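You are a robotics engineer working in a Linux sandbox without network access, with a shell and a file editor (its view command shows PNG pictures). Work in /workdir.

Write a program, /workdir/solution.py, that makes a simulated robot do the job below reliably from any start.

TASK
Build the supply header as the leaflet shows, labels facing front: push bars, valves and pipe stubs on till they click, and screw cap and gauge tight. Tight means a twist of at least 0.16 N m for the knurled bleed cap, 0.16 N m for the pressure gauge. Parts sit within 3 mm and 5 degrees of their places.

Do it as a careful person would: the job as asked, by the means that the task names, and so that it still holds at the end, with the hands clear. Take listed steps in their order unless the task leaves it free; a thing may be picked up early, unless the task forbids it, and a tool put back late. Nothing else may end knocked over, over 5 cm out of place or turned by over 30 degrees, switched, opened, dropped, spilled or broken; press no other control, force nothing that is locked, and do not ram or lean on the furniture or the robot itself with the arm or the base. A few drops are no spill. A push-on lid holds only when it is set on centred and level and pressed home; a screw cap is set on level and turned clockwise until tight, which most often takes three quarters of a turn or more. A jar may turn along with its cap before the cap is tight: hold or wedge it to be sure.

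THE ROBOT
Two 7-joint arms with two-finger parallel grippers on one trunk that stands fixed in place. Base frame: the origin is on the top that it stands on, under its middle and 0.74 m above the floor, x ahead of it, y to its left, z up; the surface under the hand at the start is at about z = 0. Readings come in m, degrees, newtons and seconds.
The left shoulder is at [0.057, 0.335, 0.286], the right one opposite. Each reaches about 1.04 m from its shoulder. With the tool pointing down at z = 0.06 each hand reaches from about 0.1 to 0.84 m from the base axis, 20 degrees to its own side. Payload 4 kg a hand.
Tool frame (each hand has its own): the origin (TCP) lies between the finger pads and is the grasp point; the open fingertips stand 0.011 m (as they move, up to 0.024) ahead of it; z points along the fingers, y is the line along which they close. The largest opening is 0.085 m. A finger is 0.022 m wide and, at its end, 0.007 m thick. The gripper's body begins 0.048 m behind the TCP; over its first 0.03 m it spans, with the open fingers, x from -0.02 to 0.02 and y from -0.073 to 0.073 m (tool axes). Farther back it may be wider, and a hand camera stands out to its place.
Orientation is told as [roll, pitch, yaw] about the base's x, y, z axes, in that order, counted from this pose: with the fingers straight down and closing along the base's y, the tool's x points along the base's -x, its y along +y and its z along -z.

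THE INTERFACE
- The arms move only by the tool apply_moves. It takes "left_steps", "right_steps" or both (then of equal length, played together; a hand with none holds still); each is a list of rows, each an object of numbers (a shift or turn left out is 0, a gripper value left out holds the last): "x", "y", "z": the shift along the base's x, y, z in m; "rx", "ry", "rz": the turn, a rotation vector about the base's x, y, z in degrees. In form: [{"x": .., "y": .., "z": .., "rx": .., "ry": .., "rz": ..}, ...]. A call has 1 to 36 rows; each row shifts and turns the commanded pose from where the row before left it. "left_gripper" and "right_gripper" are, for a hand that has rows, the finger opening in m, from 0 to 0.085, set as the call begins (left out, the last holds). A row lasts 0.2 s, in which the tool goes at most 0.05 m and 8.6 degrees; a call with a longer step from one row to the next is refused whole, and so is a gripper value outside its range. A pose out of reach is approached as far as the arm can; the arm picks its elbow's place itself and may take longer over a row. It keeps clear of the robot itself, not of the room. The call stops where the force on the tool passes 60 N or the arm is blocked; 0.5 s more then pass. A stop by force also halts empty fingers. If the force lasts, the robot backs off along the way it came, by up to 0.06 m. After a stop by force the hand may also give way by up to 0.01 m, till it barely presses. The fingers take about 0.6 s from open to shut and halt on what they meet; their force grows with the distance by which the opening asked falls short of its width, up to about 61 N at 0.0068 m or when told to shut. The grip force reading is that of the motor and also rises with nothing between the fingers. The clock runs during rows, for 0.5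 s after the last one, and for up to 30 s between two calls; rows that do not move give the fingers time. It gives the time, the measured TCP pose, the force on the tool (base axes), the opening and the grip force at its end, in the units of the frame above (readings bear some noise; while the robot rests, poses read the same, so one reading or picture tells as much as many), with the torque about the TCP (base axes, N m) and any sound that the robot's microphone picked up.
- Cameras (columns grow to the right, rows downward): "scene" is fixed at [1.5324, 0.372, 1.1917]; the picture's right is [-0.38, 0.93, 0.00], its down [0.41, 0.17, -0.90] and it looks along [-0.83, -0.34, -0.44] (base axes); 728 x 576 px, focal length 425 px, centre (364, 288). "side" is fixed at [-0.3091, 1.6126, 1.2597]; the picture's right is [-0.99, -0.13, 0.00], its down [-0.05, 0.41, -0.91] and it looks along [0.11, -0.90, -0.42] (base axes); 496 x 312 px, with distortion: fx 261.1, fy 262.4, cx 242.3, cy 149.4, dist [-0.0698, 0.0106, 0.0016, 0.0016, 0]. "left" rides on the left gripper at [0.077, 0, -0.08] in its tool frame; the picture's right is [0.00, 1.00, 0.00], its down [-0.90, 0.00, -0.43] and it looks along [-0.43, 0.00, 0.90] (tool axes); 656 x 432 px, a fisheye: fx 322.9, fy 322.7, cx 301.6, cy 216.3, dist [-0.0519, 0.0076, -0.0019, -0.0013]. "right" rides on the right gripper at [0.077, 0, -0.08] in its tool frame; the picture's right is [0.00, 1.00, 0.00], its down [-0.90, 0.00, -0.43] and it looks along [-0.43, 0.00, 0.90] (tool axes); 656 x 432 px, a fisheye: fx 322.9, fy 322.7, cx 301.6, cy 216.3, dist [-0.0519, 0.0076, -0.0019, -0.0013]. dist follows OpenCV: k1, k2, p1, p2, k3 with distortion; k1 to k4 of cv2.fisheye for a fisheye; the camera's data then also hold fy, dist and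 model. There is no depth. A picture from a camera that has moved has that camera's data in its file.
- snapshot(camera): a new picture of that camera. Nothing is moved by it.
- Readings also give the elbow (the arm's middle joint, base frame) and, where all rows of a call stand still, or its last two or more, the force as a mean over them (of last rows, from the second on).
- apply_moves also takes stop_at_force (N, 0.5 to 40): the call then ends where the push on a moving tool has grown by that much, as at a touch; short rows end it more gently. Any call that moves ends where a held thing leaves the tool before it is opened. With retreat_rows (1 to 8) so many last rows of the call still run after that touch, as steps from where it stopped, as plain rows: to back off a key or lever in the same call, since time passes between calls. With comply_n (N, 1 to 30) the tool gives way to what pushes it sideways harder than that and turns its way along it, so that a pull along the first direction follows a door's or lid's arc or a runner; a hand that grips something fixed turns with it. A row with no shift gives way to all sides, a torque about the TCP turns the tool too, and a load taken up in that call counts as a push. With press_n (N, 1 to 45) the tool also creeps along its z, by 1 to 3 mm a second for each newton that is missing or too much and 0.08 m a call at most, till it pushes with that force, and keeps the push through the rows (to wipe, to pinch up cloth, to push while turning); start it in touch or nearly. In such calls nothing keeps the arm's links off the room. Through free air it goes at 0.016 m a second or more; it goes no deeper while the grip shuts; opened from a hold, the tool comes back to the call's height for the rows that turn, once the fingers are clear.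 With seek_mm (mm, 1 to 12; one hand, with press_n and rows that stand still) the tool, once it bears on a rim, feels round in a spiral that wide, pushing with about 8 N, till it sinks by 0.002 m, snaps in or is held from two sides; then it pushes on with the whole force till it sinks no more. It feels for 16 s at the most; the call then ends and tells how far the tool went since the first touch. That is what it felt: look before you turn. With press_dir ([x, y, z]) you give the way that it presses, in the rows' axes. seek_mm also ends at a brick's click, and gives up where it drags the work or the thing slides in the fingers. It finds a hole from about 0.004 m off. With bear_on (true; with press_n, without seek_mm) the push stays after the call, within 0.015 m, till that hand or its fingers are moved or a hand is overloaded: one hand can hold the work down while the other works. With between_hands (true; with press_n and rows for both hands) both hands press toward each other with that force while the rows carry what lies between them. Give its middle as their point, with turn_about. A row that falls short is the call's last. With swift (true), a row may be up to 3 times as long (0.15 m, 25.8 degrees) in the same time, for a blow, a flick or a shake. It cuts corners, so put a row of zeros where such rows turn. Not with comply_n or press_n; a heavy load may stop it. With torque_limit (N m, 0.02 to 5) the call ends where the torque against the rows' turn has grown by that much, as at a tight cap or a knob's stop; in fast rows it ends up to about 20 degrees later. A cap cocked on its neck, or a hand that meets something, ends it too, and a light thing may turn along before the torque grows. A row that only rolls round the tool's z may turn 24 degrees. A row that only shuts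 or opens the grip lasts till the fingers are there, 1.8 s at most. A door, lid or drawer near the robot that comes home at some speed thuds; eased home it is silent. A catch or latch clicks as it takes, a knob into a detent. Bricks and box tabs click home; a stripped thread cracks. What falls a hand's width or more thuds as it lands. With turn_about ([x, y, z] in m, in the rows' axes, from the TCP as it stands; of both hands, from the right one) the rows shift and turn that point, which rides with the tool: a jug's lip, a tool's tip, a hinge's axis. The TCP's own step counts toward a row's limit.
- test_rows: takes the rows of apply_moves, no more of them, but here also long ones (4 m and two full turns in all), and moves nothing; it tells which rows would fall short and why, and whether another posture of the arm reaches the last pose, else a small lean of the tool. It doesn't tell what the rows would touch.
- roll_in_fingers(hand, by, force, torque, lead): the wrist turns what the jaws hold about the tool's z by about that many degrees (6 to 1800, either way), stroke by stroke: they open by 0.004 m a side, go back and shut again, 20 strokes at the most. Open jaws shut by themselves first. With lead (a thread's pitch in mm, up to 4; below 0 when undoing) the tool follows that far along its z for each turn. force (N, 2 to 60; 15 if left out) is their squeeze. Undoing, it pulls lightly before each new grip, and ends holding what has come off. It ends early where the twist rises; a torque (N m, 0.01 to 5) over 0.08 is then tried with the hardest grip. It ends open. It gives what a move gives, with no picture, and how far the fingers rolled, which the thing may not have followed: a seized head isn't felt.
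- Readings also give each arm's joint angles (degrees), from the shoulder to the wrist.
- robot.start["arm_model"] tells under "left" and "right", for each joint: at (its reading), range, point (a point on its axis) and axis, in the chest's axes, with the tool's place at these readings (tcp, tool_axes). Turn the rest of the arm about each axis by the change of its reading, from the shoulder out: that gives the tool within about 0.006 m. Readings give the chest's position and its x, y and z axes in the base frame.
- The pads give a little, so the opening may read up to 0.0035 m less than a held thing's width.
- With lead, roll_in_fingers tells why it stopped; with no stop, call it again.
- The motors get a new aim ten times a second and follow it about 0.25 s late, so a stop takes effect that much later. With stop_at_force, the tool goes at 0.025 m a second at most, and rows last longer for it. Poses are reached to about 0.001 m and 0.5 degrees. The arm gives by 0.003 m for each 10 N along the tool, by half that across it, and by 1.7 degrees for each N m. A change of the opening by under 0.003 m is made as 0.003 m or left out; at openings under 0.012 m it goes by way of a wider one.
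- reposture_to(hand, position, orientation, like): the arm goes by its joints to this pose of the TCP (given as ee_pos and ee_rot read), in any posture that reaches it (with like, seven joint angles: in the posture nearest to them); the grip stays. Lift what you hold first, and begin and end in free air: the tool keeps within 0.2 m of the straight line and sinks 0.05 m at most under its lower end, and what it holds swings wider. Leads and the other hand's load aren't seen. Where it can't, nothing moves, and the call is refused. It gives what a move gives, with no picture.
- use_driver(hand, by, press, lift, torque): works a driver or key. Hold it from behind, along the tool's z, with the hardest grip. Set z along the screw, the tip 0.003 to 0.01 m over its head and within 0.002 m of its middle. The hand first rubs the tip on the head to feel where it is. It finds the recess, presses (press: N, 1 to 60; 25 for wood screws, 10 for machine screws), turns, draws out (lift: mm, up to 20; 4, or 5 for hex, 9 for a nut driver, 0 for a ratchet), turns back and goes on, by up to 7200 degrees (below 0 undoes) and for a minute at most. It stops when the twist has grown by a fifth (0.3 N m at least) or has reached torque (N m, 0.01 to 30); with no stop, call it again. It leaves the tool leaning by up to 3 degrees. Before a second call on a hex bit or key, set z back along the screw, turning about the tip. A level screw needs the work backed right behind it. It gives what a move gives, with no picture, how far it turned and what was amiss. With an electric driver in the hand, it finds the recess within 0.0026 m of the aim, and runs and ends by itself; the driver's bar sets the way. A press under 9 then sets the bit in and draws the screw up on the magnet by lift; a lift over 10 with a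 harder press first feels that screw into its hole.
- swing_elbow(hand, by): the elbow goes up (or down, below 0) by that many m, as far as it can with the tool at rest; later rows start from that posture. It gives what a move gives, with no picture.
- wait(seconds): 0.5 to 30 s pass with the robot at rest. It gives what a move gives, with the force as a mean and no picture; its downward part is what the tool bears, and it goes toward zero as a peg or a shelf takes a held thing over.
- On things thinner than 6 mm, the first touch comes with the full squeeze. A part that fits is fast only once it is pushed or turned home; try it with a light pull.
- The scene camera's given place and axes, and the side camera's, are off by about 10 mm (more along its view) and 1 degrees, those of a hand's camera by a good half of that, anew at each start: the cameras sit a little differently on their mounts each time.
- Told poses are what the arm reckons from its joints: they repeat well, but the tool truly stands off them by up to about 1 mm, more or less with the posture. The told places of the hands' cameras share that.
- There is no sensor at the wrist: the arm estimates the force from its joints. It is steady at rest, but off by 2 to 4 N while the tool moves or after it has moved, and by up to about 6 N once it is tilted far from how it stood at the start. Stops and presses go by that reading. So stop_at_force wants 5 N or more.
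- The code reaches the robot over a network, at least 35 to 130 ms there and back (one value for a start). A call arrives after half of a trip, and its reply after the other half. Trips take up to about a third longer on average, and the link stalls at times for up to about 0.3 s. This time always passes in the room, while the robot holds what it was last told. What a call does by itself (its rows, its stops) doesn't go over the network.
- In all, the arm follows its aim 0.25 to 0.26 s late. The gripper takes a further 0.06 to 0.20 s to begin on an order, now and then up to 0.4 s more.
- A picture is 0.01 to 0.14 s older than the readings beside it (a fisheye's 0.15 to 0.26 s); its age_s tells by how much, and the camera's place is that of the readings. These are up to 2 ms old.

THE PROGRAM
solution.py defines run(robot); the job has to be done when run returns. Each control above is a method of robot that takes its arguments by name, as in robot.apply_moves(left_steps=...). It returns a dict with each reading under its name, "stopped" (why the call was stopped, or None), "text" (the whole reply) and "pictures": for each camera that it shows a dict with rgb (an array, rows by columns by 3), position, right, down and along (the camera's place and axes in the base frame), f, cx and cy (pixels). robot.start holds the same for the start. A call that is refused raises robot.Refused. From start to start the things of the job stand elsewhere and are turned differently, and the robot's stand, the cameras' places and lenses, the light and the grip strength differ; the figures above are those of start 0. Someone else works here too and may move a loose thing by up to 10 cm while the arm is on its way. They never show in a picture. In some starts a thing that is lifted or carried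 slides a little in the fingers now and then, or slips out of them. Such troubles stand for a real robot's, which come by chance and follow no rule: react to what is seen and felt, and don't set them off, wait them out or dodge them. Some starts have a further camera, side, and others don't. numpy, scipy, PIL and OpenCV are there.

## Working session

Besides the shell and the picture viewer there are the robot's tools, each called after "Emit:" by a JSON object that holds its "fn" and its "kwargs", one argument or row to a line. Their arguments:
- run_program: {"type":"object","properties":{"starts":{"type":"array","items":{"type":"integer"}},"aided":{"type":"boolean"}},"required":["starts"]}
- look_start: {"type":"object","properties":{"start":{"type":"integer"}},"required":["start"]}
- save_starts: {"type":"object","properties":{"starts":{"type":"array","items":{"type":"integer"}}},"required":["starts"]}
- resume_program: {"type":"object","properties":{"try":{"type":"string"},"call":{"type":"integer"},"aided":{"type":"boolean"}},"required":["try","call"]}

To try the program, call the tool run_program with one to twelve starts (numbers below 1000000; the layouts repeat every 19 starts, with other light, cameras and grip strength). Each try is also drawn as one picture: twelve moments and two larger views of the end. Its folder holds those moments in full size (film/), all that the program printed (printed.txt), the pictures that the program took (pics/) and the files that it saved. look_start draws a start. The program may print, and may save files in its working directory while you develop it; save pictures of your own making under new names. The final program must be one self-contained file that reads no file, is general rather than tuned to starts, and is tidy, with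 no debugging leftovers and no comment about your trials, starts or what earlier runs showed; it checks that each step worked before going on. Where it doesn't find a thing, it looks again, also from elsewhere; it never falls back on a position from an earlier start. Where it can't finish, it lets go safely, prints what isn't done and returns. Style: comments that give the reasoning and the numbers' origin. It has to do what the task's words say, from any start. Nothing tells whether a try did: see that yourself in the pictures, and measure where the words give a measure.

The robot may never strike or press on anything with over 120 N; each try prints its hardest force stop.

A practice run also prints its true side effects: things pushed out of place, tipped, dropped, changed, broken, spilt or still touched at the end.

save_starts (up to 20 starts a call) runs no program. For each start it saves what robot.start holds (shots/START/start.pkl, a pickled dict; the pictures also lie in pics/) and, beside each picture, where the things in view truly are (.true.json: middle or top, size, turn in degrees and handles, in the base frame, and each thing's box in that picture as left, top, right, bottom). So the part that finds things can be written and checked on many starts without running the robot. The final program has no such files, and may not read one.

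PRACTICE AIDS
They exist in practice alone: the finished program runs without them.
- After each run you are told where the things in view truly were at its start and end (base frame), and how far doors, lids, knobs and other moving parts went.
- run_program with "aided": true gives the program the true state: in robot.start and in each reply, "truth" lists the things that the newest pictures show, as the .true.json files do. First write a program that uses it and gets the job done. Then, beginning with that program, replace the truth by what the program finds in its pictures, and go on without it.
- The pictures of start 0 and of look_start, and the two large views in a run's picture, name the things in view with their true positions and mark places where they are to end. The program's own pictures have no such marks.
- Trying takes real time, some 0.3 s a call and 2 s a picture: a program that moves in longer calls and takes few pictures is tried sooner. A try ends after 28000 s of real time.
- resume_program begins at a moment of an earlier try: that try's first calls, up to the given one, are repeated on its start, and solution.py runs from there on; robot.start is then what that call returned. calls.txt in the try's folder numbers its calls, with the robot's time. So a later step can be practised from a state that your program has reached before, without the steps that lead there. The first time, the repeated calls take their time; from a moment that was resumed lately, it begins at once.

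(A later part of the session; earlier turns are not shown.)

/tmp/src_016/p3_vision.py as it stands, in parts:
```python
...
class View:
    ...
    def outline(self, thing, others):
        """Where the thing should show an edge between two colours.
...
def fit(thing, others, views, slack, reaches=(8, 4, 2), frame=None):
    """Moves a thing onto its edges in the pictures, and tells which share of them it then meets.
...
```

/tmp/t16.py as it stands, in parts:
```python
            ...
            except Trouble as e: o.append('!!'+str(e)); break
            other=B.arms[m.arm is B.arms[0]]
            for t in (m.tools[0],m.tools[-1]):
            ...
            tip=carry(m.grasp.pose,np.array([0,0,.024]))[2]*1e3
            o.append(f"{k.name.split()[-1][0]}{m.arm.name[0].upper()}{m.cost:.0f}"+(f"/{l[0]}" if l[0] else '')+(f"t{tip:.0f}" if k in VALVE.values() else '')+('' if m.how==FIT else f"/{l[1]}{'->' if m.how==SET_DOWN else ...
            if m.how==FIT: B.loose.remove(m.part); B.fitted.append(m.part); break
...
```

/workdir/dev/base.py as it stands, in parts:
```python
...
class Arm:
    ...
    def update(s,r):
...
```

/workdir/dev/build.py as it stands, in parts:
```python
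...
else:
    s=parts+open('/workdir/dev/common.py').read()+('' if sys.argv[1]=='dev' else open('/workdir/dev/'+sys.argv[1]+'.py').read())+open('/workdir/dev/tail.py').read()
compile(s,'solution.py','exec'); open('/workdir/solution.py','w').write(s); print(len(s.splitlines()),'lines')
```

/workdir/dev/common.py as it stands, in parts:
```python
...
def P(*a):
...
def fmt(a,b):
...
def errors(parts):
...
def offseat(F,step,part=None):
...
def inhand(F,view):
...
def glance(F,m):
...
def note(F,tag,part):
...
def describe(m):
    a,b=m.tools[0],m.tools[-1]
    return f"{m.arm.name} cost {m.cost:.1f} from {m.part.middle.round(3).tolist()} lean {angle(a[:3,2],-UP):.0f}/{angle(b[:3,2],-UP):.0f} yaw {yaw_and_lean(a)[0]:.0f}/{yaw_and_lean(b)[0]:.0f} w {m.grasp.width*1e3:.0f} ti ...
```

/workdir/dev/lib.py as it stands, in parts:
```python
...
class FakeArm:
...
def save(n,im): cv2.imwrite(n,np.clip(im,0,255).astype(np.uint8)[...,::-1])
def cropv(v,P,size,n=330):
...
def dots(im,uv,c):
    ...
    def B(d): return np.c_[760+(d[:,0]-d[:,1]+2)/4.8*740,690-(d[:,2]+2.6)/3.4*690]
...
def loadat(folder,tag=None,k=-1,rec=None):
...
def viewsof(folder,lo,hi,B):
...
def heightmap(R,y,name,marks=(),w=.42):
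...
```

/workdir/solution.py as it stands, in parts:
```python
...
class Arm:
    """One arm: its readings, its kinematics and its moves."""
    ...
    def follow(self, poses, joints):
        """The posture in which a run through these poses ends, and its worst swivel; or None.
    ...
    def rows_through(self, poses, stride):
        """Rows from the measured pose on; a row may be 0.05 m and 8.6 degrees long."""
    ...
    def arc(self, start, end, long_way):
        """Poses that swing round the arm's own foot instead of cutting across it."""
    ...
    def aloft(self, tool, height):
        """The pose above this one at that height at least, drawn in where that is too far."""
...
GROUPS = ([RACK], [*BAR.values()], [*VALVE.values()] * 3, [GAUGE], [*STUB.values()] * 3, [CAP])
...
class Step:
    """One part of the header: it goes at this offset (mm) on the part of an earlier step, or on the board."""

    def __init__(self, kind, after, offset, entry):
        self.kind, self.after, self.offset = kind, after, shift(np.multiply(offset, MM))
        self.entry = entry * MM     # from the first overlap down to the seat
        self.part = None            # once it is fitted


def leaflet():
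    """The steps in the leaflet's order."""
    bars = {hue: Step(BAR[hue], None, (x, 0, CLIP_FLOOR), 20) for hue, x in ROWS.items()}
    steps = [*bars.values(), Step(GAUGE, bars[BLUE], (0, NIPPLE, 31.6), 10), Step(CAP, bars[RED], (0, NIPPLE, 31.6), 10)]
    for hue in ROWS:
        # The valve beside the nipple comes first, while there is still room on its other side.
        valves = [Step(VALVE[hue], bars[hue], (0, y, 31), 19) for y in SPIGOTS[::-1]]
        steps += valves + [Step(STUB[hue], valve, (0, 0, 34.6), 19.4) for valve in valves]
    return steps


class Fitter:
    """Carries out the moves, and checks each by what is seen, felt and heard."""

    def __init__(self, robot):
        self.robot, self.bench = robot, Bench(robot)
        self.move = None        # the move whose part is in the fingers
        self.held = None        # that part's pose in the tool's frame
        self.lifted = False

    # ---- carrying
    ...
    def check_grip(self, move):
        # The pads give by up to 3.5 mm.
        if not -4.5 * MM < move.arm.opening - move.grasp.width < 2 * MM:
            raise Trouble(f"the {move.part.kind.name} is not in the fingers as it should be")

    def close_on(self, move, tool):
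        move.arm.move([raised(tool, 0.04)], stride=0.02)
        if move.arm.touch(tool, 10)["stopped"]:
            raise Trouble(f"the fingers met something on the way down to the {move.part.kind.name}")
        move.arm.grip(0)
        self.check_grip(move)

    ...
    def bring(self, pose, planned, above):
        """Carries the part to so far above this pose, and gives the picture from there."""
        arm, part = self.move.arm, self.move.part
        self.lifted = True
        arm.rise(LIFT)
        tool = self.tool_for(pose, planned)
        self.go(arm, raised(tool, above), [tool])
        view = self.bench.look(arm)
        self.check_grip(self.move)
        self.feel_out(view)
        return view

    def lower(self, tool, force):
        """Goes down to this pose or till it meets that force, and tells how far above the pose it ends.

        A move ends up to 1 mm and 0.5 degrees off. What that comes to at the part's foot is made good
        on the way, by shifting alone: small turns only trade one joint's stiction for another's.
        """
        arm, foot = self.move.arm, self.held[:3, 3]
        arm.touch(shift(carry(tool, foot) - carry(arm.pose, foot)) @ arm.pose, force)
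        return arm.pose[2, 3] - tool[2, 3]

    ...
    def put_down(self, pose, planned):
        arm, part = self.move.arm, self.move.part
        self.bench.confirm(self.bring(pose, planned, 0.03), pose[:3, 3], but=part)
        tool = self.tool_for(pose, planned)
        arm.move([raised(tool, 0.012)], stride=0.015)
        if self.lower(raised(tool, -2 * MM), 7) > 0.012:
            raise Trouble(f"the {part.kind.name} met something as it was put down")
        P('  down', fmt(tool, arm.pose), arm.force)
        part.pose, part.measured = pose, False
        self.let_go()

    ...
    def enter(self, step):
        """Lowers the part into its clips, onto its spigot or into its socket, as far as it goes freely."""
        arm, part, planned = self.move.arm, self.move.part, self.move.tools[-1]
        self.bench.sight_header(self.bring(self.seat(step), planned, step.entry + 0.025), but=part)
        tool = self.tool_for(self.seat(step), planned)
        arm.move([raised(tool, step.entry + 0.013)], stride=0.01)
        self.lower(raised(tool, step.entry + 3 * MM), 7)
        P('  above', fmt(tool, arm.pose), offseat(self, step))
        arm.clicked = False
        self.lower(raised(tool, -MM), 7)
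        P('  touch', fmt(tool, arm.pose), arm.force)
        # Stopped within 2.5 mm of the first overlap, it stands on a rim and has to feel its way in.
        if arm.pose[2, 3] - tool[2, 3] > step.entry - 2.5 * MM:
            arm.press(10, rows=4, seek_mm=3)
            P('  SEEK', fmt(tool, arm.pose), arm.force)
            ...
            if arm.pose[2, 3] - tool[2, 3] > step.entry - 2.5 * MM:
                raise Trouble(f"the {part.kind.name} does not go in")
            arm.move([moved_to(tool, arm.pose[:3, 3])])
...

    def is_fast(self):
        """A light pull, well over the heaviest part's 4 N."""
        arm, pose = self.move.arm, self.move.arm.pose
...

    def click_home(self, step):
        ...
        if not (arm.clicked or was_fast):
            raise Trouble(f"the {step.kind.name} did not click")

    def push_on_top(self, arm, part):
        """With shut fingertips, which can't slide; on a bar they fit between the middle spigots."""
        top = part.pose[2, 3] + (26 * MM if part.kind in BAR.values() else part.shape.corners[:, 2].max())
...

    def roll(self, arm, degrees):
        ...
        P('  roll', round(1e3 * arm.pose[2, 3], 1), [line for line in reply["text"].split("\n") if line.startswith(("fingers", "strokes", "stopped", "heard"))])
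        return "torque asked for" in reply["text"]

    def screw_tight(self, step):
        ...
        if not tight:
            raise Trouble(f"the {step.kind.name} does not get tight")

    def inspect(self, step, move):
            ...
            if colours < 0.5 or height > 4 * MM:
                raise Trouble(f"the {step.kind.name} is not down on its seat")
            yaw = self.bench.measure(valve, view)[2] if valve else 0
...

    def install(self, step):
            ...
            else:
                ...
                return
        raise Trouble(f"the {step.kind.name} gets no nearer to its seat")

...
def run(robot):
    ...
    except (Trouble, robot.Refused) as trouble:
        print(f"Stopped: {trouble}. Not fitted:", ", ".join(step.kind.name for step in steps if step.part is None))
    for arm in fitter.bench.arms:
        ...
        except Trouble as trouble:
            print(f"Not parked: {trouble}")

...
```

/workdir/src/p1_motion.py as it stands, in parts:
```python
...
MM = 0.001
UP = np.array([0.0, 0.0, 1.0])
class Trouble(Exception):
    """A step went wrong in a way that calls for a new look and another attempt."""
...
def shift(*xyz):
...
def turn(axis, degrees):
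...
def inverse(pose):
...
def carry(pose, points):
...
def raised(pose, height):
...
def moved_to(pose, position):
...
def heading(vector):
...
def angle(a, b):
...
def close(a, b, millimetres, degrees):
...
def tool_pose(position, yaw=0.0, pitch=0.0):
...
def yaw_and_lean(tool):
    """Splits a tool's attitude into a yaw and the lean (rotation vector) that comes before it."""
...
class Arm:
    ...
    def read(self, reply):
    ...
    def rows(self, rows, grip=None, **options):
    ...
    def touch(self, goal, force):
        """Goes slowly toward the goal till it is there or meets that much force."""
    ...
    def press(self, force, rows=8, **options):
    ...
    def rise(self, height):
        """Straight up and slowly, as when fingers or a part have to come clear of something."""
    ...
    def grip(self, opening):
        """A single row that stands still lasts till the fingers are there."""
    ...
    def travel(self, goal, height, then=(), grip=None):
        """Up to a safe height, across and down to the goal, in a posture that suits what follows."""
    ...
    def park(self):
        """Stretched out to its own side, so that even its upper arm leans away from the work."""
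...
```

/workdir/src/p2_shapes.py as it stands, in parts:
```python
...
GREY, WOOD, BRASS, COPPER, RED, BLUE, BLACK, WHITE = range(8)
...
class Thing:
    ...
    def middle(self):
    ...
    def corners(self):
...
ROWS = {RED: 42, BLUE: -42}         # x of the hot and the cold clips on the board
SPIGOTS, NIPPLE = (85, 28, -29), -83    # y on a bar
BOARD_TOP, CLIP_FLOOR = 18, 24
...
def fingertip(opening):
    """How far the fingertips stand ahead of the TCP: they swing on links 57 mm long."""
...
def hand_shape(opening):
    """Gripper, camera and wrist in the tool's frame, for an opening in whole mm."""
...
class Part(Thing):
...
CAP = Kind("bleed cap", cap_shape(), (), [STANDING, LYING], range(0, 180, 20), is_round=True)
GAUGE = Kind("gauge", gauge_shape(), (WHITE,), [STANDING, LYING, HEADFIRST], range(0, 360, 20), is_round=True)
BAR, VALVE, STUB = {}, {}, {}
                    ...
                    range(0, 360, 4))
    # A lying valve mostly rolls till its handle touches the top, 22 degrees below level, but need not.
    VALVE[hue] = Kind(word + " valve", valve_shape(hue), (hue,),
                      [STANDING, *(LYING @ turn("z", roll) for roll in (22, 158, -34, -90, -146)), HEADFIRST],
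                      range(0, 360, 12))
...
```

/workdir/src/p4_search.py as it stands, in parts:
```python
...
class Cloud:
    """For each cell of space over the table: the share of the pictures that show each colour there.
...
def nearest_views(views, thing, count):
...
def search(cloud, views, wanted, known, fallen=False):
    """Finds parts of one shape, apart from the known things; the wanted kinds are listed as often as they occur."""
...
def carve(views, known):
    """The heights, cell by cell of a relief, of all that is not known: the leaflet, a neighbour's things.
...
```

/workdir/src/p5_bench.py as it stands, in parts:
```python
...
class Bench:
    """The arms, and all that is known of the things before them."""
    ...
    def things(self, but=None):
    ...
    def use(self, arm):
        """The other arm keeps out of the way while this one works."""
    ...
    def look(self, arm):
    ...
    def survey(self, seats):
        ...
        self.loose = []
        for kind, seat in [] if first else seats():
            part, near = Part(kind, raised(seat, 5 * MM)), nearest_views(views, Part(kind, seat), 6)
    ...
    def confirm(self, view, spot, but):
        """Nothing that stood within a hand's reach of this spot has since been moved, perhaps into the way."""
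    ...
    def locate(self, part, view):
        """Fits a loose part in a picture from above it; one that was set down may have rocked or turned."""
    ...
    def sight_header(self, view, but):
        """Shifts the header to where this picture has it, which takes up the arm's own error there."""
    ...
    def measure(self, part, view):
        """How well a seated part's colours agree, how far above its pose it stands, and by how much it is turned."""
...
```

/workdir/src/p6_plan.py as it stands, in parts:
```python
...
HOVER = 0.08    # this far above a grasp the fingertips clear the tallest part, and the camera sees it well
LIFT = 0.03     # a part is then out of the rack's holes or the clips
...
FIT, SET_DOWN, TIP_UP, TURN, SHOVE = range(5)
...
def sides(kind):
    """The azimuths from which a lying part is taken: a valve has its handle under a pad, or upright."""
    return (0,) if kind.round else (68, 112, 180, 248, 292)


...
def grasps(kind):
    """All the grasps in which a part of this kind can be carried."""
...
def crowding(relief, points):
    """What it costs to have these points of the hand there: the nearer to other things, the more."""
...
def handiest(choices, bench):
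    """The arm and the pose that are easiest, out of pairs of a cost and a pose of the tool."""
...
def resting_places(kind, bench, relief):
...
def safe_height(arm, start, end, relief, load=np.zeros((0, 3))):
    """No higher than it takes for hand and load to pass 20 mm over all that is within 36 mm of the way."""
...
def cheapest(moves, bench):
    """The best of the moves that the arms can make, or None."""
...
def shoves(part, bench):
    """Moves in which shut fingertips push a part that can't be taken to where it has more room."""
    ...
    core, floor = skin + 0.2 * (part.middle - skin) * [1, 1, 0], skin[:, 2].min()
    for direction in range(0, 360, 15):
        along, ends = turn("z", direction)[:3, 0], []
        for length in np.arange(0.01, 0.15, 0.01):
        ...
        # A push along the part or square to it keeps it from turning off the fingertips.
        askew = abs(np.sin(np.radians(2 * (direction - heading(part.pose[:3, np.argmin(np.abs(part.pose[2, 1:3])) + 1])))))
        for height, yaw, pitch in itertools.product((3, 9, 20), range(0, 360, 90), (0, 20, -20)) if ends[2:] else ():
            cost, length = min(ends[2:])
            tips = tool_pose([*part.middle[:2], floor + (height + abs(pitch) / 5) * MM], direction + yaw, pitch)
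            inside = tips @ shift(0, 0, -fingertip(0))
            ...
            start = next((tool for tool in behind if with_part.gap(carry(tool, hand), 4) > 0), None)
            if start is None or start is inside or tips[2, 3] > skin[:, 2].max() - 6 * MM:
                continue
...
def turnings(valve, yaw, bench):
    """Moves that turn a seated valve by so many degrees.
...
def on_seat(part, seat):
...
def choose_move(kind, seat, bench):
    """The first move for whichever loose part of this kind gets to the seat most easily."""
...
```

```bash
cd /workdir && python3 - <<'E'
def sub(f,a,b,n=1):
    s=open(f).read(); assert s.count(a)>=1,(f,a[:60]); assert n!=1 or s.count(a)==1,(f,a[:60],s.count(a)); open(f,'w').write(s.replace(a,b))
f='src/p6_plan.py'
sub(f,'''        askew = abs(np.sin(np.radians(2 * (direction - heading(part.pose[:3, np.argmin(np.abs(part.pose[2, 1:3])) + 1])))))
        for height, yaw, pitch in itertools.product((3, 9, 20), range(0, 360, 90), (0, 20, -20)) if ends[2:] else ():
            cost, length = min(ends[2:])
''','''        askew = abs(np.sin(np.radians(2 * (direction - heading(lengthwise)))))
        # Just over the top that it lies on, half way up, or just over the board's edge.
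        for height, yaw, pitch in itertools.product((3, 9, 21), range(0, 360, 90), (0, 20, -20)) if ends[2:] else ():
            cost, length = min(ends[2:])
''')
sub(f,'''    for direction in range(0, 360, 15):
        along, ends''','''    lengthwise = min(part.pose[:3, 1], part.pose[:3, 2], key=lambda axis: abs(axis[2]))
    for direction in range(0, 360, 15):
        along, ends''')
sub(f,"if start is None or start is inside or tips","if start is None or tips")
E
cat > src/p7_work.py <<'E'


# ----------------------------------------------------------------------------------------------
# The work
# ----------------------------------------------------------------------------------------------

SCREWED = (CAP, GAUGE)
TIGHT = 0.35        # N m: twice what is asked, since the wrist's own estimate is off by up to 0.15
PITCH = 1.7         # mm: cap and gauge sink by 5 mm in their three turns


class Step:
    """One part of the header: it goes at this offset (mm) on the part of an earlier step, or on the board."""

    def __init__(self, kind, after, offset, entry):
        self.kind, self.after, self.offset = kind, after, shift(np.multiply(offset, MM))
        self.entry = entry * MM     # from the first overlap down to the seat
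        self.part = None            # once it is fitted


def leaflet():
    """The steps in the leaflet's order."""
    bars = {hue: Step(BAR[hue], None, (x, 0, CLIP_FLOOR), 20) for hue, x in ROWS.items()}
    steps = [*bars.values(), Step(GAUGE, bars[BLUE], (0, NIPPLE, 31.6), 10), Step(CAP, bars[RED], (0, NIPPLE, 31.6), 10)]
    for hue in ROWS:
        # The valve beside the nipple comes first, while there is still room on its other side.
        valves = [Step(VALVE[hue], bars[hue], (0, y, 31), 19) for y in SPIGOTS[::-1]]
        steps += valves + [Step(STUB[hue], valve, (0, 0, 34.6), 19.4) for valve in valves]
    return steps


class Fitter:
    """Carries out the moves, and checks each by what is seen, felt and heard."""

    def __init__(self, robot):
        self.robot, self.bench, self.steps = robot, Bench(robot), leaflet()
        self.move = None        # the move whose part is in the fingers
        self.held = None        # that part's pose in the tool's frame
        self.lifted = False

    def seat(self, step):
        return (step.after.part if step.after else self.bench.board).pose @ step.offset

    def due(self):
        """The steps that may come next: both bars, which are one step of the leaflet, or else the first one open."""
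        steps = [step for step in self.steps if step.part is None]
        return [step for step in steps if step.after is None] or steps[:1]

    def survey(self):
        self.bench.survey([(step.kind, self.seat(step)) for step in self.due()] if self.bench.board else [])

    # ---- carrying

    def go(self, arm, goal, then=(), grip=None):
        part = self.move.part if self.move else None
        load = [carry(self.held, part.shape.skin)] if part else []
        self.bench.use(arm)
        arm.travel(goal, safe_height(arm, arm.pose, goal, self.bench.relief(but=part), *load), then, grip)

    def check_grip(self, move):
        # The pads give by up to 3.5 mm, and a valve that is held by its side may roll its handle away.
        give = 13.5 if move.part.kind in VALVE.values() and not move.grasp.firm else 4.5
        if not -give * MM < move.arm.opening - move.grasp.width < 2 * MM:
            raise Trouble(f"the {move.part.kind.name} is not in the fingers as it should be")

    def descend(self, move, tool):
        if move.arm.touch(tool, 10)["stopped"]:
            raise Trouble(f"the fingers met something on the way down to the {move.part.kind.name}")

    def approach(self, move, opening):
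        """Goes above the part and gives the tool's pose at it, or None if it is so far off that the plan is void."""
        part, start = move.part, move.tools[0]
        self.go(move.arm, raised(start, HOVER), move.path, grip=opening)
        view = self.bench.look(move.arm)
        P(note(self, 'take', part))
        self.bench.confirm(view, part.middle, but=part)
        self.bench.locate(part, view)
        tool = part.pose @ inverse(move.origin) @ start
        return tool if close(start, tool, 4, 6) else None

    def take(self, move, tool):
        arm, part = move.arm, move.part
        self.descend(move, tool)
        arm.grip(0)
        P('  grip', fmt(tool, arm.pose), round(1e3 * (arm.opening - move.grasp.width), 1))
        self.check_grip(move)
        self.move, self.held, self.lifted, move.origin = move, inverse(arm.pose) @ part.pose, False, part.pose
        # Closing has centred the part between the pads.
        self.held[1, 3] = (inverse(tool) @ part.pose)[1, 3]

    def feel_out(self, view):
        """Finds in a picture whether the part has slid along the pads or swung between them."""
        arm, part = self.move.arm, self.move.part
        part.pose = arm.pose @ self.held
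        P(note(self, 'hand', part))
        P('  hand', inhand(self, view))
        seen, pads = Part(part.kind, part.pose), arm.pose @ shift(0, 0, 0.015)
        edges = fit(seen, self.bench.things(but=part), [view], (0.3, 0.3, 5, 0.3, 8, 1), (8, 4, 2, 2), pads)
        # Seen from one side only, less than this can't be told from the error of the fit.
        if edges > 0.5 and not close(pads, seen.pose @ inverse(part.pose) @ pads, 3, 5):
            P('  SLID')
            part.pose, self.held = seen.pose, inverse(arm.pose) @ seen.pose

    def tool_for(self, pose, planned):
        """The tool's pose that has the held part at this pose; where its turn is of no matter, as planned."""
        kind = self.move.part.kind
        if kind.round or (kind in VALVE.values() and not self.move.grasp.firm):
            pose = pose @ turn("z", heading((inverse(pose) @ planned @ self.held)[:3, 0]))
        return pose @ inverse(self.held)

    def bring(self, pose, planned, above):
        """Carries the part to so far above this pose, and gives the picture from there."""
        arm = self.move.arm
        self.lifted = True
        arm.rise(LIFT)
        tool = self.tool_for(pose, planned)
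        P(maydrop(self, raised(tool, above)))
        self.go(arm, raised(tool, above), [tool])
        view = self.bench.look(arm)
        self.check_grip(self.move)
        self.feel_out(view)
        return view

    def lower(self, tool, force):
        """Goes down to this pose or till it meets that force, and tells how far above the pose it ends.

        A move ends up to 1 mm and 0.5 degrees off. What that comes to at the part's foot is made good
        on the way, by shifting alone: small turns only trade one joint's stiction for another's.
        """
        arm, foot = self.move.arm, self.held[:3, 3]
        arm.touch(shift(carry(tool, foot) - carry(arm.pose, foot)) @ arm.pose, force)
        return arm.pose[2, 3] - tool[2, 3]

    def let_go(self):
        move, self.move = self.move, None
        move.arm.grip(move.grasp.opening)
        move.arm.rise(HOVER)

    def put_down(self, pose, planned):
        arm, part = self.move.arm, self.move.part
        self.bench.confirm(self.bring(pose, planned, 0.03), pose[:3, 3], but=part)
        tool = self.tool_for(pose, planned)
        arm.move([raised(tool, 0.012)], stride=0.015)
        if self.lower(raised(tool, -2 * MM), 7) > 0.012:
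            raise Trouble(f"the {part.kind.name} met something as it was put down")
        P('  down', fmt(tool, arm.pose), arm.force)
        part.pose, part.measured = tool @ self.held, False
        self.let_go()

    def tip_up(self):
        move = self.move
        offset = move.arm.pose @ inverse(move.tools[0])
        move.arm.move([offset @ tool for tool in move.tools[1:]])
        P('  tipped', move.arm.force, move.arm.opening, glance(self, move))
        move.part.pose, move.part.measured = moved_to(move.goal, carry(offset, move.goal[:3, 3])), False
        move.part.pose[2, 3] = move.goal[2, 3]
        self.let_go()

    def shove(self, move, tool):
        self.descend(move, tool)
        move.arm.touch(shift(tool[:3, 3] - move.tools[0][:3, 3]) @ move.tools[-1], 12)
        P('  shoved', fmt(tool, move.arm.pose), move.arm.force)
        # Back by a little, so as not to lift or tip the part on the way up.
        back = tool[:3, 3] - move.arm.pose[:3, 3]
        move.arm.move([shift(back * min(1, 4 * MM / (np.linalg.norm(back) + MM))) @ move.arm.pose])
        move.arm.rise(HOVER)
        self.survey()

    # ---- fitting

    def enter(self, step):
        """Lowers the part into its clips, onto its spigot or into its socket, as far as it goes freely."""
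        arm, part, planned = self.move.arm, self.move.part, self.move.tools[-1]
        self.bench.sight_header(self.bring(self.seat(step), planned, step.entry + 0.025), but=part)
        tool = self.tool_for(self.seat(step), planned)
        arm.move([raised(tool, step.entry + 0.013)], stride=0.01)
        self.lower(raised(tool, step.entry + 3 * MM), 7)
        P('  above', fmt(tool, arm.pose), offseat(self, step))
        arm.clicked = False
        self.lower(raised(tool, -MM), 7)
        P('  touch', fmt(tool, arm.pose), arm.force)
        # Stopped within 2.5 mm of the first overlap, it stands on a rim and has to feel its way in.
        if arm.pose[2, 3] - tool[2, 3] > step.entry - 2.5 * MM:
            arm.press(10, rows=4, seek_mm=3)
            P('  SEEK', fmt(tool, arm.pose), arm.force)
            self.check_grip(self.move)
            if arm.pose[2, 3] - tool[2, 3] > step.entry - 2.5 * MM:
                raise Trouble(f"the {part.kind.name} does not go in")
            arm.move([moved_to(tool, arm.pose[:3, 3])])
        self.check_grip(self.move)
        self.lifted = False

    def is_fast(self):
        """A light pull, well over the heaviest part's 4 N."""
        arm, pose = self.move.arm, self.move.arm.pose
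        fast = arm.touch(raised(pose, 0.012), 9)["stopped"]
        arm.touch(pose, 7)
        self.check_grip(self.move)
        return bool(fast)

    def click_home(self, step):
        move, arm = self.move, self.move.arm
        arm.clicked = False
        was_fast = on_seat(move.part, self.seat(step)) and self.is_fast()
        if not was_fast:
            self.enter(step)
        seated = self.tool_for(self.seat(step), arm.pose)
        # From 25 to 40 N on, by the grip's strength, the fingers slide down the part instead.
        for force in (32, 40):
            if not arm.clicked and arm.pose[2, 3] > seated[2, 3] - 4 * MM:
                arm.press(force)
                P('  press', force, arm.clicked, fmt(seated, arm.pose), arm.force)
        move.part.pose = self.seat(step)
        self.let_go()
        if not arm.clicked:
            arm = self.push_on_top(move.part)
        if not (arm.clicked or was_fast):
            raise Trouble(f"the {step.kind.name} did not click")

    def push_on_top(self, part):
        """With shut fingertips, which can't slide; on a bar they fit between the middle spigots."""
        top = part.pose[2, 3] + (26 * MM if part.kind in BAR.values() else part.shape.corners[:, 2].max())
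        relief, place = self.bench.relief(), [*part.pose[:2, 3], top + fingertip(0)]
        tools = [tool_pose(place, yaw) for yaw in range(0, 360, 30)]
        arm, tool = handiest([(crowding(relief, carry(raised(tool, 5 * MM), hand_shape(0).skin)), tool)
                              for tool in tools], self.bench)
        self.go(arm, raised(tool, 0.05), [tool], grip=0)
        arm.clicked = False
        arm.touch(raised(tool, -MM), 7)
        arm.press(45, rows=15)
        P('  TOP', arm.clicked, fmt(tool, arm.pose), arm.force)
        arm.rise(HOVER)
        return arm

    def roll(self, arm, degrees):
        """Screws on, stroke by stroke; tells how far, and whether that ended at the torque."""
        reply = arm.read(self.robot.roll_in_fingers(hand=arm.name, by=degrees, force=20, torque=TIGHT,
                                                    lead=PITCH * np.sign(degrees)))
        P('  roll', round(1e3 * arm.pose[2, 3], 1), [line for line in reply["text"].split("\n") if line.startswith(("fingers", "strokes", "stopped", "heard"))])
        return float(reply["text"].split("fingers rolled:")[1].split()[0]), "torque asked for" in reply["text"]

    def screw_tight(self, step):
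        arm, part = self.move.arm, self.move.part
        if on_seat(part, self.seat(step)) and self.is_fast():
            # An earlier attempt has left it cocked or loose, so it comes off first.
            for _ in range(2):
                self.roll(arm, -700)
                arm.grip(0)
        self.enter(step)
        arm.press(6, rows=4)
        # One call ends after some two and a half turns, and it takes about three.
        turned, tight = 0, False
        for _ in range(4):
            if not tight:
                degrees, tight = self.roll(arm, 1800)
                turned += degrees
        part.pose = self.seat(step)
        self.let_go()
        if not tight or turned < 600:
            raise Trouble(f"the {step.kind.name} " + ("jams on its thread" if tight else "does not get tight"))

    def look_over(self, part, valve):
        """A picture of the header from above this part, and from the front if a valve's handle is to be seen."""
        arm = next(arm for arm in self.bench.arms if not arm.parked)
        if valve:
            place = [*part.pose[:2, 3], max(part.corners[:, 2].max() + 0.05, 0.17)]
            arm, tool = handiest([((yaw / 45) ** 2, tool_pose(place, yaw)) for yaw in range(-45, 46, 15)], self.bench)
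            self.go(arm, tool, grip=0.06)
        view = self.bench.look(arm)
        P(note(self, 'inspect', part))
        return view

    def inspect(self, step, part):
        """Checks in a picture that the part is down on its seat, and turns its valve's handle to the front."""
        valve = part if step.kind in VALVE.values() else step.after.part if step.kind in STUB.values() else None
        for tries_left in (2, 1, 0):
            view = self.look_over(part, valve)
            self.bench.sight_header(view, but=part)
            part.pose = self.seat(step)
            colours, height, _ = self.bench.measure(part, view)
            P('  inspect', round(colours, 2), round(height * 1e3, 1), offseat(self, step, part))
            # From above, a slim part's height is seen to about 5 mm only; the click or the turns tell the rest.
            if colours < 0.3 or height > (3 if step.after is None else 8) * MM:
                raise Trouble(f"the {step.kind.name} is not down on its seat")
            yaw = self.bench.measure(valve, view)[2] if valve else 0
            P('  yaw', round(yaw, 1), errors([valve])) if valve else 0
            # Of the 5 degrees allowed, one goes to the measurement and, before its stub is on, one to that.
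            if abs(yaw) < (2.2 if part is valve else 3.2) or not tries_left:
                return
            self.turn_handle(valve, -yaw)

    def turn_handle(self, valve, yaw):
        move = cheapest(turnings(valve, yaw, self.bench), self.bench)
        if move is None:
            raise Trouble(f"no hand gets at the {valve.kind.name} to turn it")
        arm, tool = move.arm, move.tools[0]
        self.go(arm, raised(tool, HOVER + 0.02), move.path, grip=move.grasp.opening)
        self.descend(move, tool)
        arm.grip(0)
        P('  TURN', describe(move), round(1e3 * (arm.opening - move.grasp.width), 1))
        arm.move([move.tools[-1] @ inverse(tool) @ arm.pose])
        arm.grip(move.grasp.opening)
        arm.rise(HOVER + 0.02)

    def install(self, step):
        # The longest way has three moves before the fitting one, and each may have to be planned twice.
        for _ in range(8):
            move = choose_move(step.kind, self.seat(step), self.bench)
            P(step.kind.name, describe(move))
            tool = self.approach(move, move.grasp.opening if move.grasp else 0)
            if tool is None:
                continue
            if move.how == SHOVE:
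                self.shove(move, tool)
                continue
            self.take(move, tool)
            if move.how == SET_DOWN:
                self.put_down(move.goal, move.tools[-1])
            elif move.how == TIP_UP:
                self.tip_up()
            else:
                (self.screw_tight if step.kind in SCREWED else self.click_home)(step)
                self.inspect(step, move.part)
                self.bench.loose.remove(move.part)
                self.bench.fitted.append(move.part)
                step.part = move.part
                return
        raise Trouble(f"the {step.kind.name} gets no nearer to its seat")

    # ---- trouble

    def put_aside(self):
        """A part that is still held goes back to where it came from, or else to some free place."""
        move, bench = self.move, self.bench
        key = bench.arms.index(move.arm), grasps(move.part.kind).index(move.grasp)
        places = [place for place in resting_places(move.part.kind, bench, bench.relief(but=move.part)) if key in place.tools]
        places = sorted(places, key=lambda place: place.costs[key])[:4]
        for pose, tool in [(move.origin, move.tools[0])] + [(place.pose, place.tools[key]) for place in places]:
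            try:
                return self.put_down(pose, tool)
            except Trouble as trouble:
                P('  ASIDE', trouble)
                if not self.holding():
                    return
        # Not from a height, at least: down till it bears on whatever is there.
        for _ in range(3):
            if move.arm.touch(raised(move.arm.pose, -0.15), 7)["stopped"]:
                return

    def holding(self):
        if not (self.move and self.lifted):
            return False
        self.move.arm.read(self.robot.wait(seconds=0.5))
        return self.move.arm.opening > 5 * MM

    def recover(self):
        """Leaves both hands empty and clear."""
        if self.holding():
            self.put_aside()
        self.move = None
        for arm in self.bench.arms:
            if arm.pose[2, 3] < 0.2:
                arm.grip(arm.opening + 12 * MM * (arm.opening > 5 * MM))
                arm.rows([{"z": 0.015}] * 5)

    def build(self):
        """Any trouble is met by a new look at everything; a step gets six attempts."""
        seen, attempts = False, 0
        while self.due():
            try:
                if not seen:
                    self.survey()
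                    seen = True
                # A bar that stands goes first, which makes room for the other.
                upright = [part.kind for part in self.bench.loose if part.pose[2, 2] > 0.9]
                self.install(max(self.due(), key=lambda step: step.kind in upright))
                attempts = 0
            except (Trouble, self.robot.Refused) as trouble:
                P('TROUBLE', trouble)
                seen, attempts = False, attempts + 1
                self.recover()
                if attempts == 6:
                    raise


def run(robot):
    fitter = Fitter(robot)
    try:
        fitter.build()
    except (Trouble, robot.Refused) as trouble:
        print(f"Stopped: {trouble}. Not fitted:", ", ".join(step.kind.name for step in fitter.steps if step.part is None))
    for arm in fitter.bench.arms:
        try:
            arm.park()
        except Trouble as trouble:
            print(f"Not parked: {trouble}")
E
python3 - <<'E'
def sub(f,a,b,n=1):
    s=open(f).read(); assert s.count(a)>=1,(f,a[:60]); assert n!=1 or s.count(a)==1,(f,a[:60],s.count(a)); open(f,'w').write(s.replace(a,b))
sub('/workdir/src/p5_bench.py',"for kind, seat in [] if first else seats():","for kind, seat in seats:")
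sub('/workdir/dev/common.py','''    return f"{m.arm.name} cost''','''    if m.how in(SHOVE,TURN): return f"{m.arm.name} cost {m.cost:.1f} {'SHOVE' if m.how==SHOVE else 'TURN'} from {m.part.middle.round(3).tolist()} lean {angle(a[:3,2],-UP):.0f} yaw {yaw_and_lean(a)[0]:.0f} at {(a[:3,3]*1e3).round()} by {((b-a)[:3,3]*1e3).round()}"
    return f"{m.arm.name} cost''')
open('/workdir/dev/common.py','a').write('''def maydrop(F,goal): pass
''')
sub('/tmp/t16.py',"            other=B.arms","            if m.how==SHOVE: o.append('SHOVE'+str((m.tools[-1]-m.tools[0])[:2,3].round(3))); m.goal=shift((m.tools[-1]-m.tools[0])[:3,3])@m.part.pose; m.part.pose=m.goal; continue\n            other=B.arms")
sub('/tmp/t16.py','''+(f"t{tip:.0f}" if k in VALVE.values() else '')''','''+(f"t{tip:.0f}" if k in VALVE.values() else '')+('b' if k in VALVE.values() and m.grasp.firm and m.grasp.pose[0,0]>0 else '')+('E' if m.grasp.width>.05 else '')''')
E
export OMP_NUM_THREADS=1 OPENBLAS_NUM_THREADS=1
(timeout 560 python3 /tmp/t16.py runs/016_start{148,133,145,146,147} > /tmp/o1 2>&1 &  timeout 560 python3 /tmp/t16.py runs/016_start{150,151} runs/015_start130 runs/013_start{115,116,117} > /tmp/o2 2>&1; wait); cat /tmp/o1 /tmp/o2
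```

```text
148 0.05 39 bL1 bL1 gR1 cR2 vL4t17b vL4/15t18b SHOVE[0.104 0.   ] vR16/30t28/60->[43,35,3] vL3t17 sL1 sL1 sL1 vL7/15t33b vL8/30t24b vL13/30t31/30->[41,5,3] vR3t17 sL1 sL0 sL0
133 0.3 24 bL2/15 NEAR0.17[22,30] bR5 gR1 cR3 vL4t33b vL4t17b vL3t17 sL1 sL1/10 sL2/20 vL6/15t33b vL8/30t24b vL23/15t27/15->[35,60,1] vL16/45t29/45->[37,62,3] vL5/15t22 sL1/10 sL1/10 sL2/10
145 0.3 23 bL2/15 NEAR0.17[22,30] bR5 gR1 cR2 vL5t33b vL4t17b vL19/45t29/45->[41,58,3] vL3t17 sL1 sL1 sL1 vL7/15t33b vL6/15t33b vL25/30t26/30->[27,52,1] vL16/45t29/45->[43,62,3] vL4/15t22 sL2/10 sL2/10 sL1/10
146 0.3 20 bL3/15 NEAR0.17[22,30] bR6 gR1 cR2 vL4t17 vL4t21b vL4t17 sL1 sL1/10 sL2/10 vL8/15t33b vL7/30t24b vL23t27E/0->[29,60,1] vL16/45t29/45->[29,62,3] vL5/15t22 sL2/10 sL1/10 sL2/20
147 0.4 10 bL1 bL4/30 NEAR0.17[22,32] gR6 cL3 vL3t21 vL4t17 vL19/45t29/45->[39,72,3] vL3t17 sL1/10 sL3/20 sL2/20 vL7/15t33b vL4/15t22 vL4/15t22 sL3/20 sL3/20 sL4/30
150 0.3 25 bL2/15 NEAR0.17[22,30] bR6 gR1 cR2 vL4t17b vL4t17b vL15/45t29/45->[37,52,3] vL3t17 sL1 sL1 sL1 vL7/15t38b vL9/30t34b vL17/45t29/45->[25,56,3] vL5/15t22 sL1/10 sL1/10 sL1/10
151 0.4 7 bL2 bL4/30 NEAR0.17[22,32] gR6 cL3 vL4t17 vL4t21 vL4t33 sL1 sL1/10 sL1/10 vL6/15t33b vL5/15t22 vL4/15t22 sL1/10 sL2/10 sL2/10
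130 0.2 28 bL1 bR1 gR1 cR2 vL4t17 vL5/15t18b vL21t27/0->[37,50,1] vL14/45t29/45->[37,50,3] vL3t17 sL1 sL1 sL1 vL6/15t33b vL6/30t24b vL15/30t31/30->[29,48,3] vL6/15t33b sL1 sL1/10 sL1/10
115 0.4 5 bL2 bL5/30 NEAR0.17[22,32] gR6 cL3 vL4t17 vL4t17 vL3t17 sL1/10 sL2/10 sL2/20 vL6/15t33b vL6/15t33b vL5/15t22 sL2/10 sL3/20 sL3/30
116 0.4 12 bL13/15/15->[31,74,1] bL4/20/45=TIP>[32,72,3] bL2 bL4/30 NEAR0.16[22,32] gR6 cL3 vL3t17 vL4t17 vL3t21 sL1/10 sL1/10 sL1/10 vL7/15t33b vL4/15t22 vL5/15t22 sL1/10 sL2/10 sL2/20
117 0.3 14 bL2/15 NEAR0.17[22,30] bR5 gR1 cR2 vL5t17b vL5t17b vL3t17 sL1 sL1 sL1 vL6/15t33b vL7/30t20b vL17/30t28/60->[43,48,3] vL4/15t22 sL1/10 sL1/10 sL1/10
```

```bash
cd /workdir && cat > /tmp/t21.py <<'E'
exec(open('/workdir/dev/lib.py').read())
f='runs/016_start148'
B,v,p,e=loadat(f,'inspect'); B.loose.remove(p); B.fitted.append(p)
V=viewsof(f,600,685,B); B.clutter=carve(V,B.things())
part=[q for q in B.loose if q.kind is VALVE[RED]][0]; print(part.pose.round(3))
t=time.time(); M=shoves(part,B); print(len(M),time.time()-t)
for m in sorted(M,key=lambda m:m.cost)[:12]: print(round(m.cost,1),m.arm.name,(m.tools[0][:3,3]*1e3).round(),((m.tools[-1]-m.tools[0])[:3,3]*1e3).round(),round(yaw_and_lean(m.tools[0])[0]),round(angle(m.tools[0][:3,2],-UP)))
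m=cheapest(M,B); h=hand_shape(0).skin; h=h[h[:,2]>0]
im=heightmap(B.relief(),.15,None,np.vstack([carry(m.tools[0],h),carry(m.tools[-1],h)]),w=.25)
cv2.imwrite('/tmp/a.png',cv2.resize(im[100:450,:330],None,fx=2,fy=2,interpolation=0))
E
python3 /tmp/t21.py
```

```text
[[ 0.421  0.17  -0.891  0.336]
 [ 0.826  0.334  0.454  0.211]
 [ 0.375 -0.927  0.     0.013]
 [ 0.     0.     0.     1.   ]]
136 1.254300832748413
6.6 right [264. 219.  27.] [104.   0.   0.] -90 0
6.7 right [266. 219.  27.] [104.   0.   0.] -180 0
6.8 right [266. 219.  27.] [104.   0.   0.] 0 0
7.0 right [264. 219.  27.] [104.   0.   0.] 90 0
7.2 right [264. 219.  33.] [104.   0.   0.] -90 0
7.2 left [266. 219.  30.] [104.   0.   0.] -180 20
7.2 right [264. 211.  30.] [104.   0.   0.] -90 20
7.3 right [266. 219.  33.] [104.   0.   0.] -180 0
7.4 right [266. 219.  33.] [104.   0.   0.] 0 0
7.5 left [264. 211.  30.] [104.   0.   0.] -90 20
7.6 right [264. 219.  33.] [104.   0.   0.] 90 0
7.8 left [270. 219.  36.] [104.   0.   0.] -180 20
```

View /tmp/a.png

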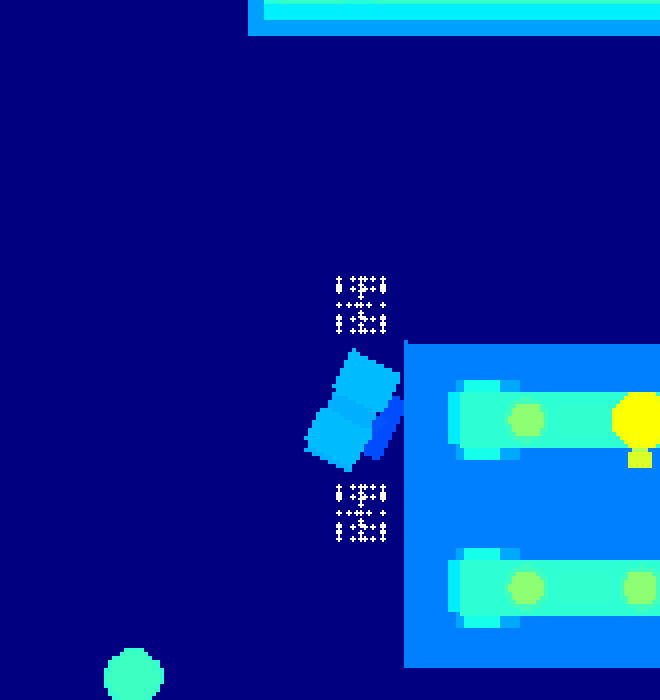

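```bash
cd /workdir && export OMP_NUM_THREADS=1 OPENBLAS_NUM_THREADS=1; cat > /tmp/t22.py <<'E'
exec(open('/workdir/dev/lib.py').read())
import cProfile,pstats
f='runs/016_start133'
B,v,p,e=loadat(f,'take')
def P(*a): len(a)>3 and print(*a)
for lo,hi in((910,987),(1120,1199)):
    V=viewsof(f,lo,hi,B); y=B.board.middle[1]; print(len(V))
    c=Cloud(V,(0.0,y-.55,0),(0.56,y+.55,0.08),0.0035)
    known=[t for t in B.things() if t is not p]
    pr=cProfile.Profile(); pr.enable()
    r=search(c,V,[VALVE[BLUE]],known,True); pr.disable()
    print([(q.middle.round(4),round(heading(q.pose[2])),q.pose[2,2].round(2)) for q in r],[ (t['centre'],t['tilt']) for t in V[-1].truth if 'valve' in t['name'] and t['tilt']>5])
pstats.Stats(pr).sort_stats('cumtime').print_stats(14)
E
python3 /tmp/t22.py 2>&1 | cut -c1-170 | grep -v "^$"
```

```text
13
    blue valve 0 [0.79 0.82] [0.402 0.009 0.019] [0.9 0.4 0. ]
[(array([0.4021, 0.0089, 0.0191]), 25, np.float64(0.02))] [([0.401, 0.008, 0.018], 90)]
13
    blue valve 0 [0.82 0.83] [0.402 0.008 0.019] [0.9 0.3 0. ]
[(array([0.4022, 0.0083, 0.0186]), 20, np.float64(0.02))] [([0.401, 0.008, 0.018], 90)]
         888504 function calls (888496 primitive calls) in 4.246 seconds
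   Ordered by: cumulative time
   List reduced from 229 to 14 due to restriction <14>
   ncalls  tottime  percall  cumtime  percall filename:lineno(function)
        1    0.001    0.001    4.246    4.246 /workdir/src/p4_search.py:145(search)
        8    0.000    0.000    3.384    0.423 /workdir/src/p4_search.py:131(settle)
       16    0.005    0.000    3.277    0.205 /workdir/src/p3_vision.py:169(fit)
      448    0.002    0.000    3.230    0.007 /workdir/src/p3_vision.py:179(<genexpr>)
      384    0.078    0.000    3.229    0.008 /workdir/src/p3_vision.py:132(edges)
      432    0.717    0.002    1.590    0.004 /workdir/src/p3_vision.py:90(colours)
      384    0.148    0.000    1.450    0.004 /workdir/src/p3_vision.py:100(outline)
    45227    1.163    0.000    1.163    0.000 {method 'reduce' of 'numpy.ufunc' objects}
      480    0.083    0.000    0.998    0.002 /workdir/src/p2_shapes.py:114(cast)
     6048    0.377    0.000    0.761    0.000 /workdir/src/p2_shapes.py:38(depth)
    11744    0.008    0.000    0.707    0.000 {method 'sum' of 'numpy.ndarray' objects}
        7    0.364    0.052    0.664    0.095 /workdir/src/p4_search.py:73(guesses)
     4052    0.003    0.000    0.226    0.000 {method 'min' of 'numpy.ndarray' objects}
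```

```bash
cd /workdir && export OMP_NUM_THREADS=1 OPENBLAS_NUM_THREADS=1; cat > /tmp/t23.py <<'E'
exec(open('/workdir/dev/lib.py').read())
f='runs/016_start133'
B,v,p,e=loadat(f,'take')
V=viewsof(f,910,1360,B); y=B.board.middle[1]
c=Cloud(V[:13],(0.0,y-.55,0),(0.56,y+.55,0.08),0.0035)
known=[t for t in B.things() if t is not p]
q=search(c,V[:13],[VALVE[BLUE]],known,True)[0]
ims=[]
for v in nearest_views(V,q,16)[::2]:
    im,to=cropv(v,q.middle,.09,240); a=im.copy(); dots(a,to(v.outline(q,known)[0]),(0,255,0)); ims.append(im if len(ims)%2 else a)
save('/tmp/a.png',np.vstack([np.hstack(ims[:4]),np.hstack(ims[4:8])]))
print([t for t in V[-1].truth if 'valve' in t['name'] and t['tilt']>5], q.pose.round(3))
E
python3 /tmp/t23.py
```

```text
[{'name': 'blue valve', 'centre': [0.401, 0.008, 0.018], 'size': [0.027, 0.036, 0.054], 'yaw': -88.0, 'tilt': 90, 'foot_top_z': [0.0, 0.036]}] [[ 0.031 -0.01  -0.999  0.429]
 [-0.423  0.906 -0.022  0.008]
 [ 0.906  0.423  0.024  0.022]
 [ 0.     0.     0.     1.   ]]
```

View /tmp/a.png

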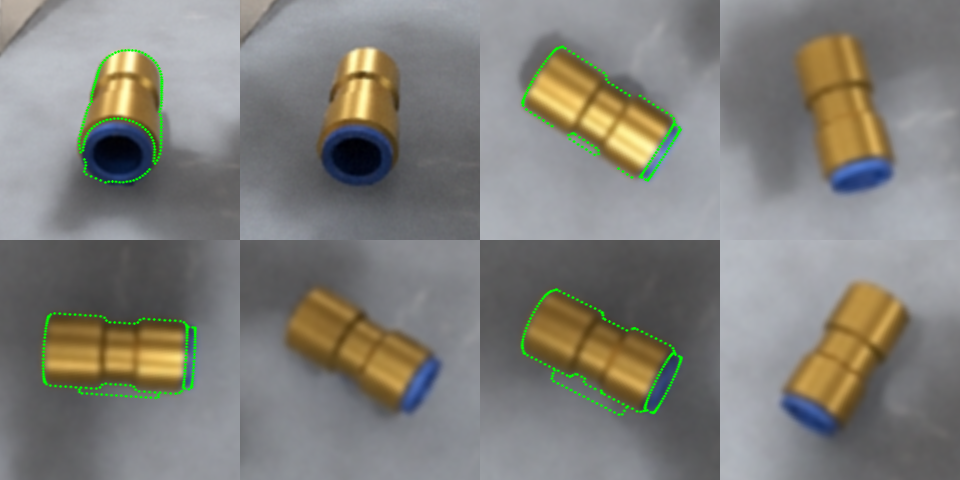

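```bash
cd /workdir && python3 - <<'E'
def sub(f,a,b,n=1):
    s=open(f).read(); assert s.count(a)>=1,(f,a[:60]); assert n!=1 or s.count(a)==1,(f,a[:60],s.count(a)); open(f,'w').write(s.replace(a,b))
sub('src/p2_shapes.py','''    # A lying valve mostly rolls till its handle touches the top, 22 degrees below level, but need not.
''','''    # A lying valve mostly rolls till its handle touches the top, 22 degrees below level; it can also
    # lie on the handle, or stop on the way.
''')
sub('src/p2_shapes.py',"(22, 158, -34, -90, -146)","(22, 158, 90, -34, -90, -146)")
sub('src/p6_plan.py','''a valve has its handle under a pad, or upright."""
    return (0,) if kind.round else (68, 112, 180, 248, 292)''','''a valve has its handle under a pad, or between them."""
    return (0,) if kind.round else (0, 68, 112, 180, 248, 292)''')
E
cat > dev/m_drop.py <<'E'

# ---- practice only: fault injection
RNG=None; DROPPED=set()
def maydrop(F,goal):
    m=F.move; key=sum(s.part is not None for s in F.steps)
    if key in DROPPED or m.how!=FIT: return
    DROPPED.add(key)
    if RNG.random()>(.25 if m.part.kind in BAR.values() else .5 if m.part.kind in SCREWED else .33): return
    arm=m.arm; h=safe_height(arm,arm.pose,goal,F.bench.relief(but=m.part),carry(F.held,m.part.shape.skin))
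    a,b=arm.aloft(arm.pose,h),arm.aloft(goal,h)
    for lw in(False,True):
        path=[a]+arm.arc(a,b,lw)
        if arm.follow(path,arm.joints,3): break
    else: return
    rows=arm.rows_through(path,.045); k=int(RNG.random()*len(rows))
    if k>34: arm.rows(rows[:k-34]); rows=rows[k-34:]; k=34
    if k: arm.rows(rows[:k])
    arm.rows((rows[k:k+2]+[{}])[:2],grip=m.grasp.opening); p=arm.pose[:3,3].round(3)
    arm.grip(0); raise Trouble(f'INJECTED DROP of {m.part.kind.name} at {p}')
_inspect=Fitter.inspect
def inspect(F,step,part):
    valve=part if step.kind in VALVE.values() else step.after.part if step.kind in STUB.values() else None
    key=('i',id(step))
    if key not in DROPPED:
        DROPPED.add(key); r=RNG.random()
        if valve and r<.2: P('INJECTED TURN'); F.turn_handle(valve,RNG.choice([-7,7]))
        elif r>(.88 if step.kind in SCREWED else .96): raise Trouble('INJECTED DOUBT')
    return _inspect(F,step,part)
Fitter.inspect=inspect
_press=Arm.press
def press(arm,force,**k):
    if force==32 and RNG.random()<.06: arm.skip=True; P('INJECTED NO PRESS')
    if force in(32,40) and getattr(arm,'skip',0):
        arm.skip=force==32; return
    return _press(arm,force,**k)
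Arm.press=press
_build=Fitter.build
def build(F):
    global RNG
    RNG=np.random.default_rng(int(F.robot.start['pictures']['left']['rgb'].sum()))
    while F.due():
        try: _build(F)
        except Trouble as t:
            s=F.due()[0]; P('GIVEN UP',s.kind.name,t); print('given up',s.kind.name,t)
            if s.after is None or NOW[0]>2600: raise
            F.steps=[x for x in F.steps if x is not s and x.after is not s]
Fitter.build=build
_survey=Bench.survey
def survey(B,seats):
    if NOW[0]>2900: raise KeyError('time')
    _survey(B,seats)
    T=B.things(); REC[-1].update(tag='survey',things=[(t.kind.name,t.pose.copy()) for t in T],index=0,nfitted=len(B.fitted),held=None,mount={a.name:a.mount for a in B.arms},grey={a.name:a.grey for a in B.arms},seats=[(k.name,s) for k,s in seats])
    P('  lying',[(t['name'],t['centre'],t['tilt']) for t in SPY.truth or [] if t['tilt']>5], 'due',sum(len(g) for g in GROUPS)-len(B.fitted))
Bench.survey=survey
E
python3 /tmp/t22.py 2>&1 | head -6; python3 dev/build.py m_drop; python3 -m pyflakes solution.py 2>&1 | head
```

```text
13
    blue valve 0 [0.85 0.93] [0.402 0.007 0.018] [1. 0. 0.]
[(array([0.4023, 0.0067, 0.0178]), 0, np.float64(0.0))] [([0.401, 0.008, 0.018], 90)]
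13
    blue valve 0 [0.85 0.93] [0.402 0.007 0.018] [1. 0. 0.]
[(array([0.4024, 0.0068, 0.0178]), 0, np.float64(0.0))] [([0.401, 0.008, 0.018], 90)]
2062 lines
python3.13: No module named pyflakes
```

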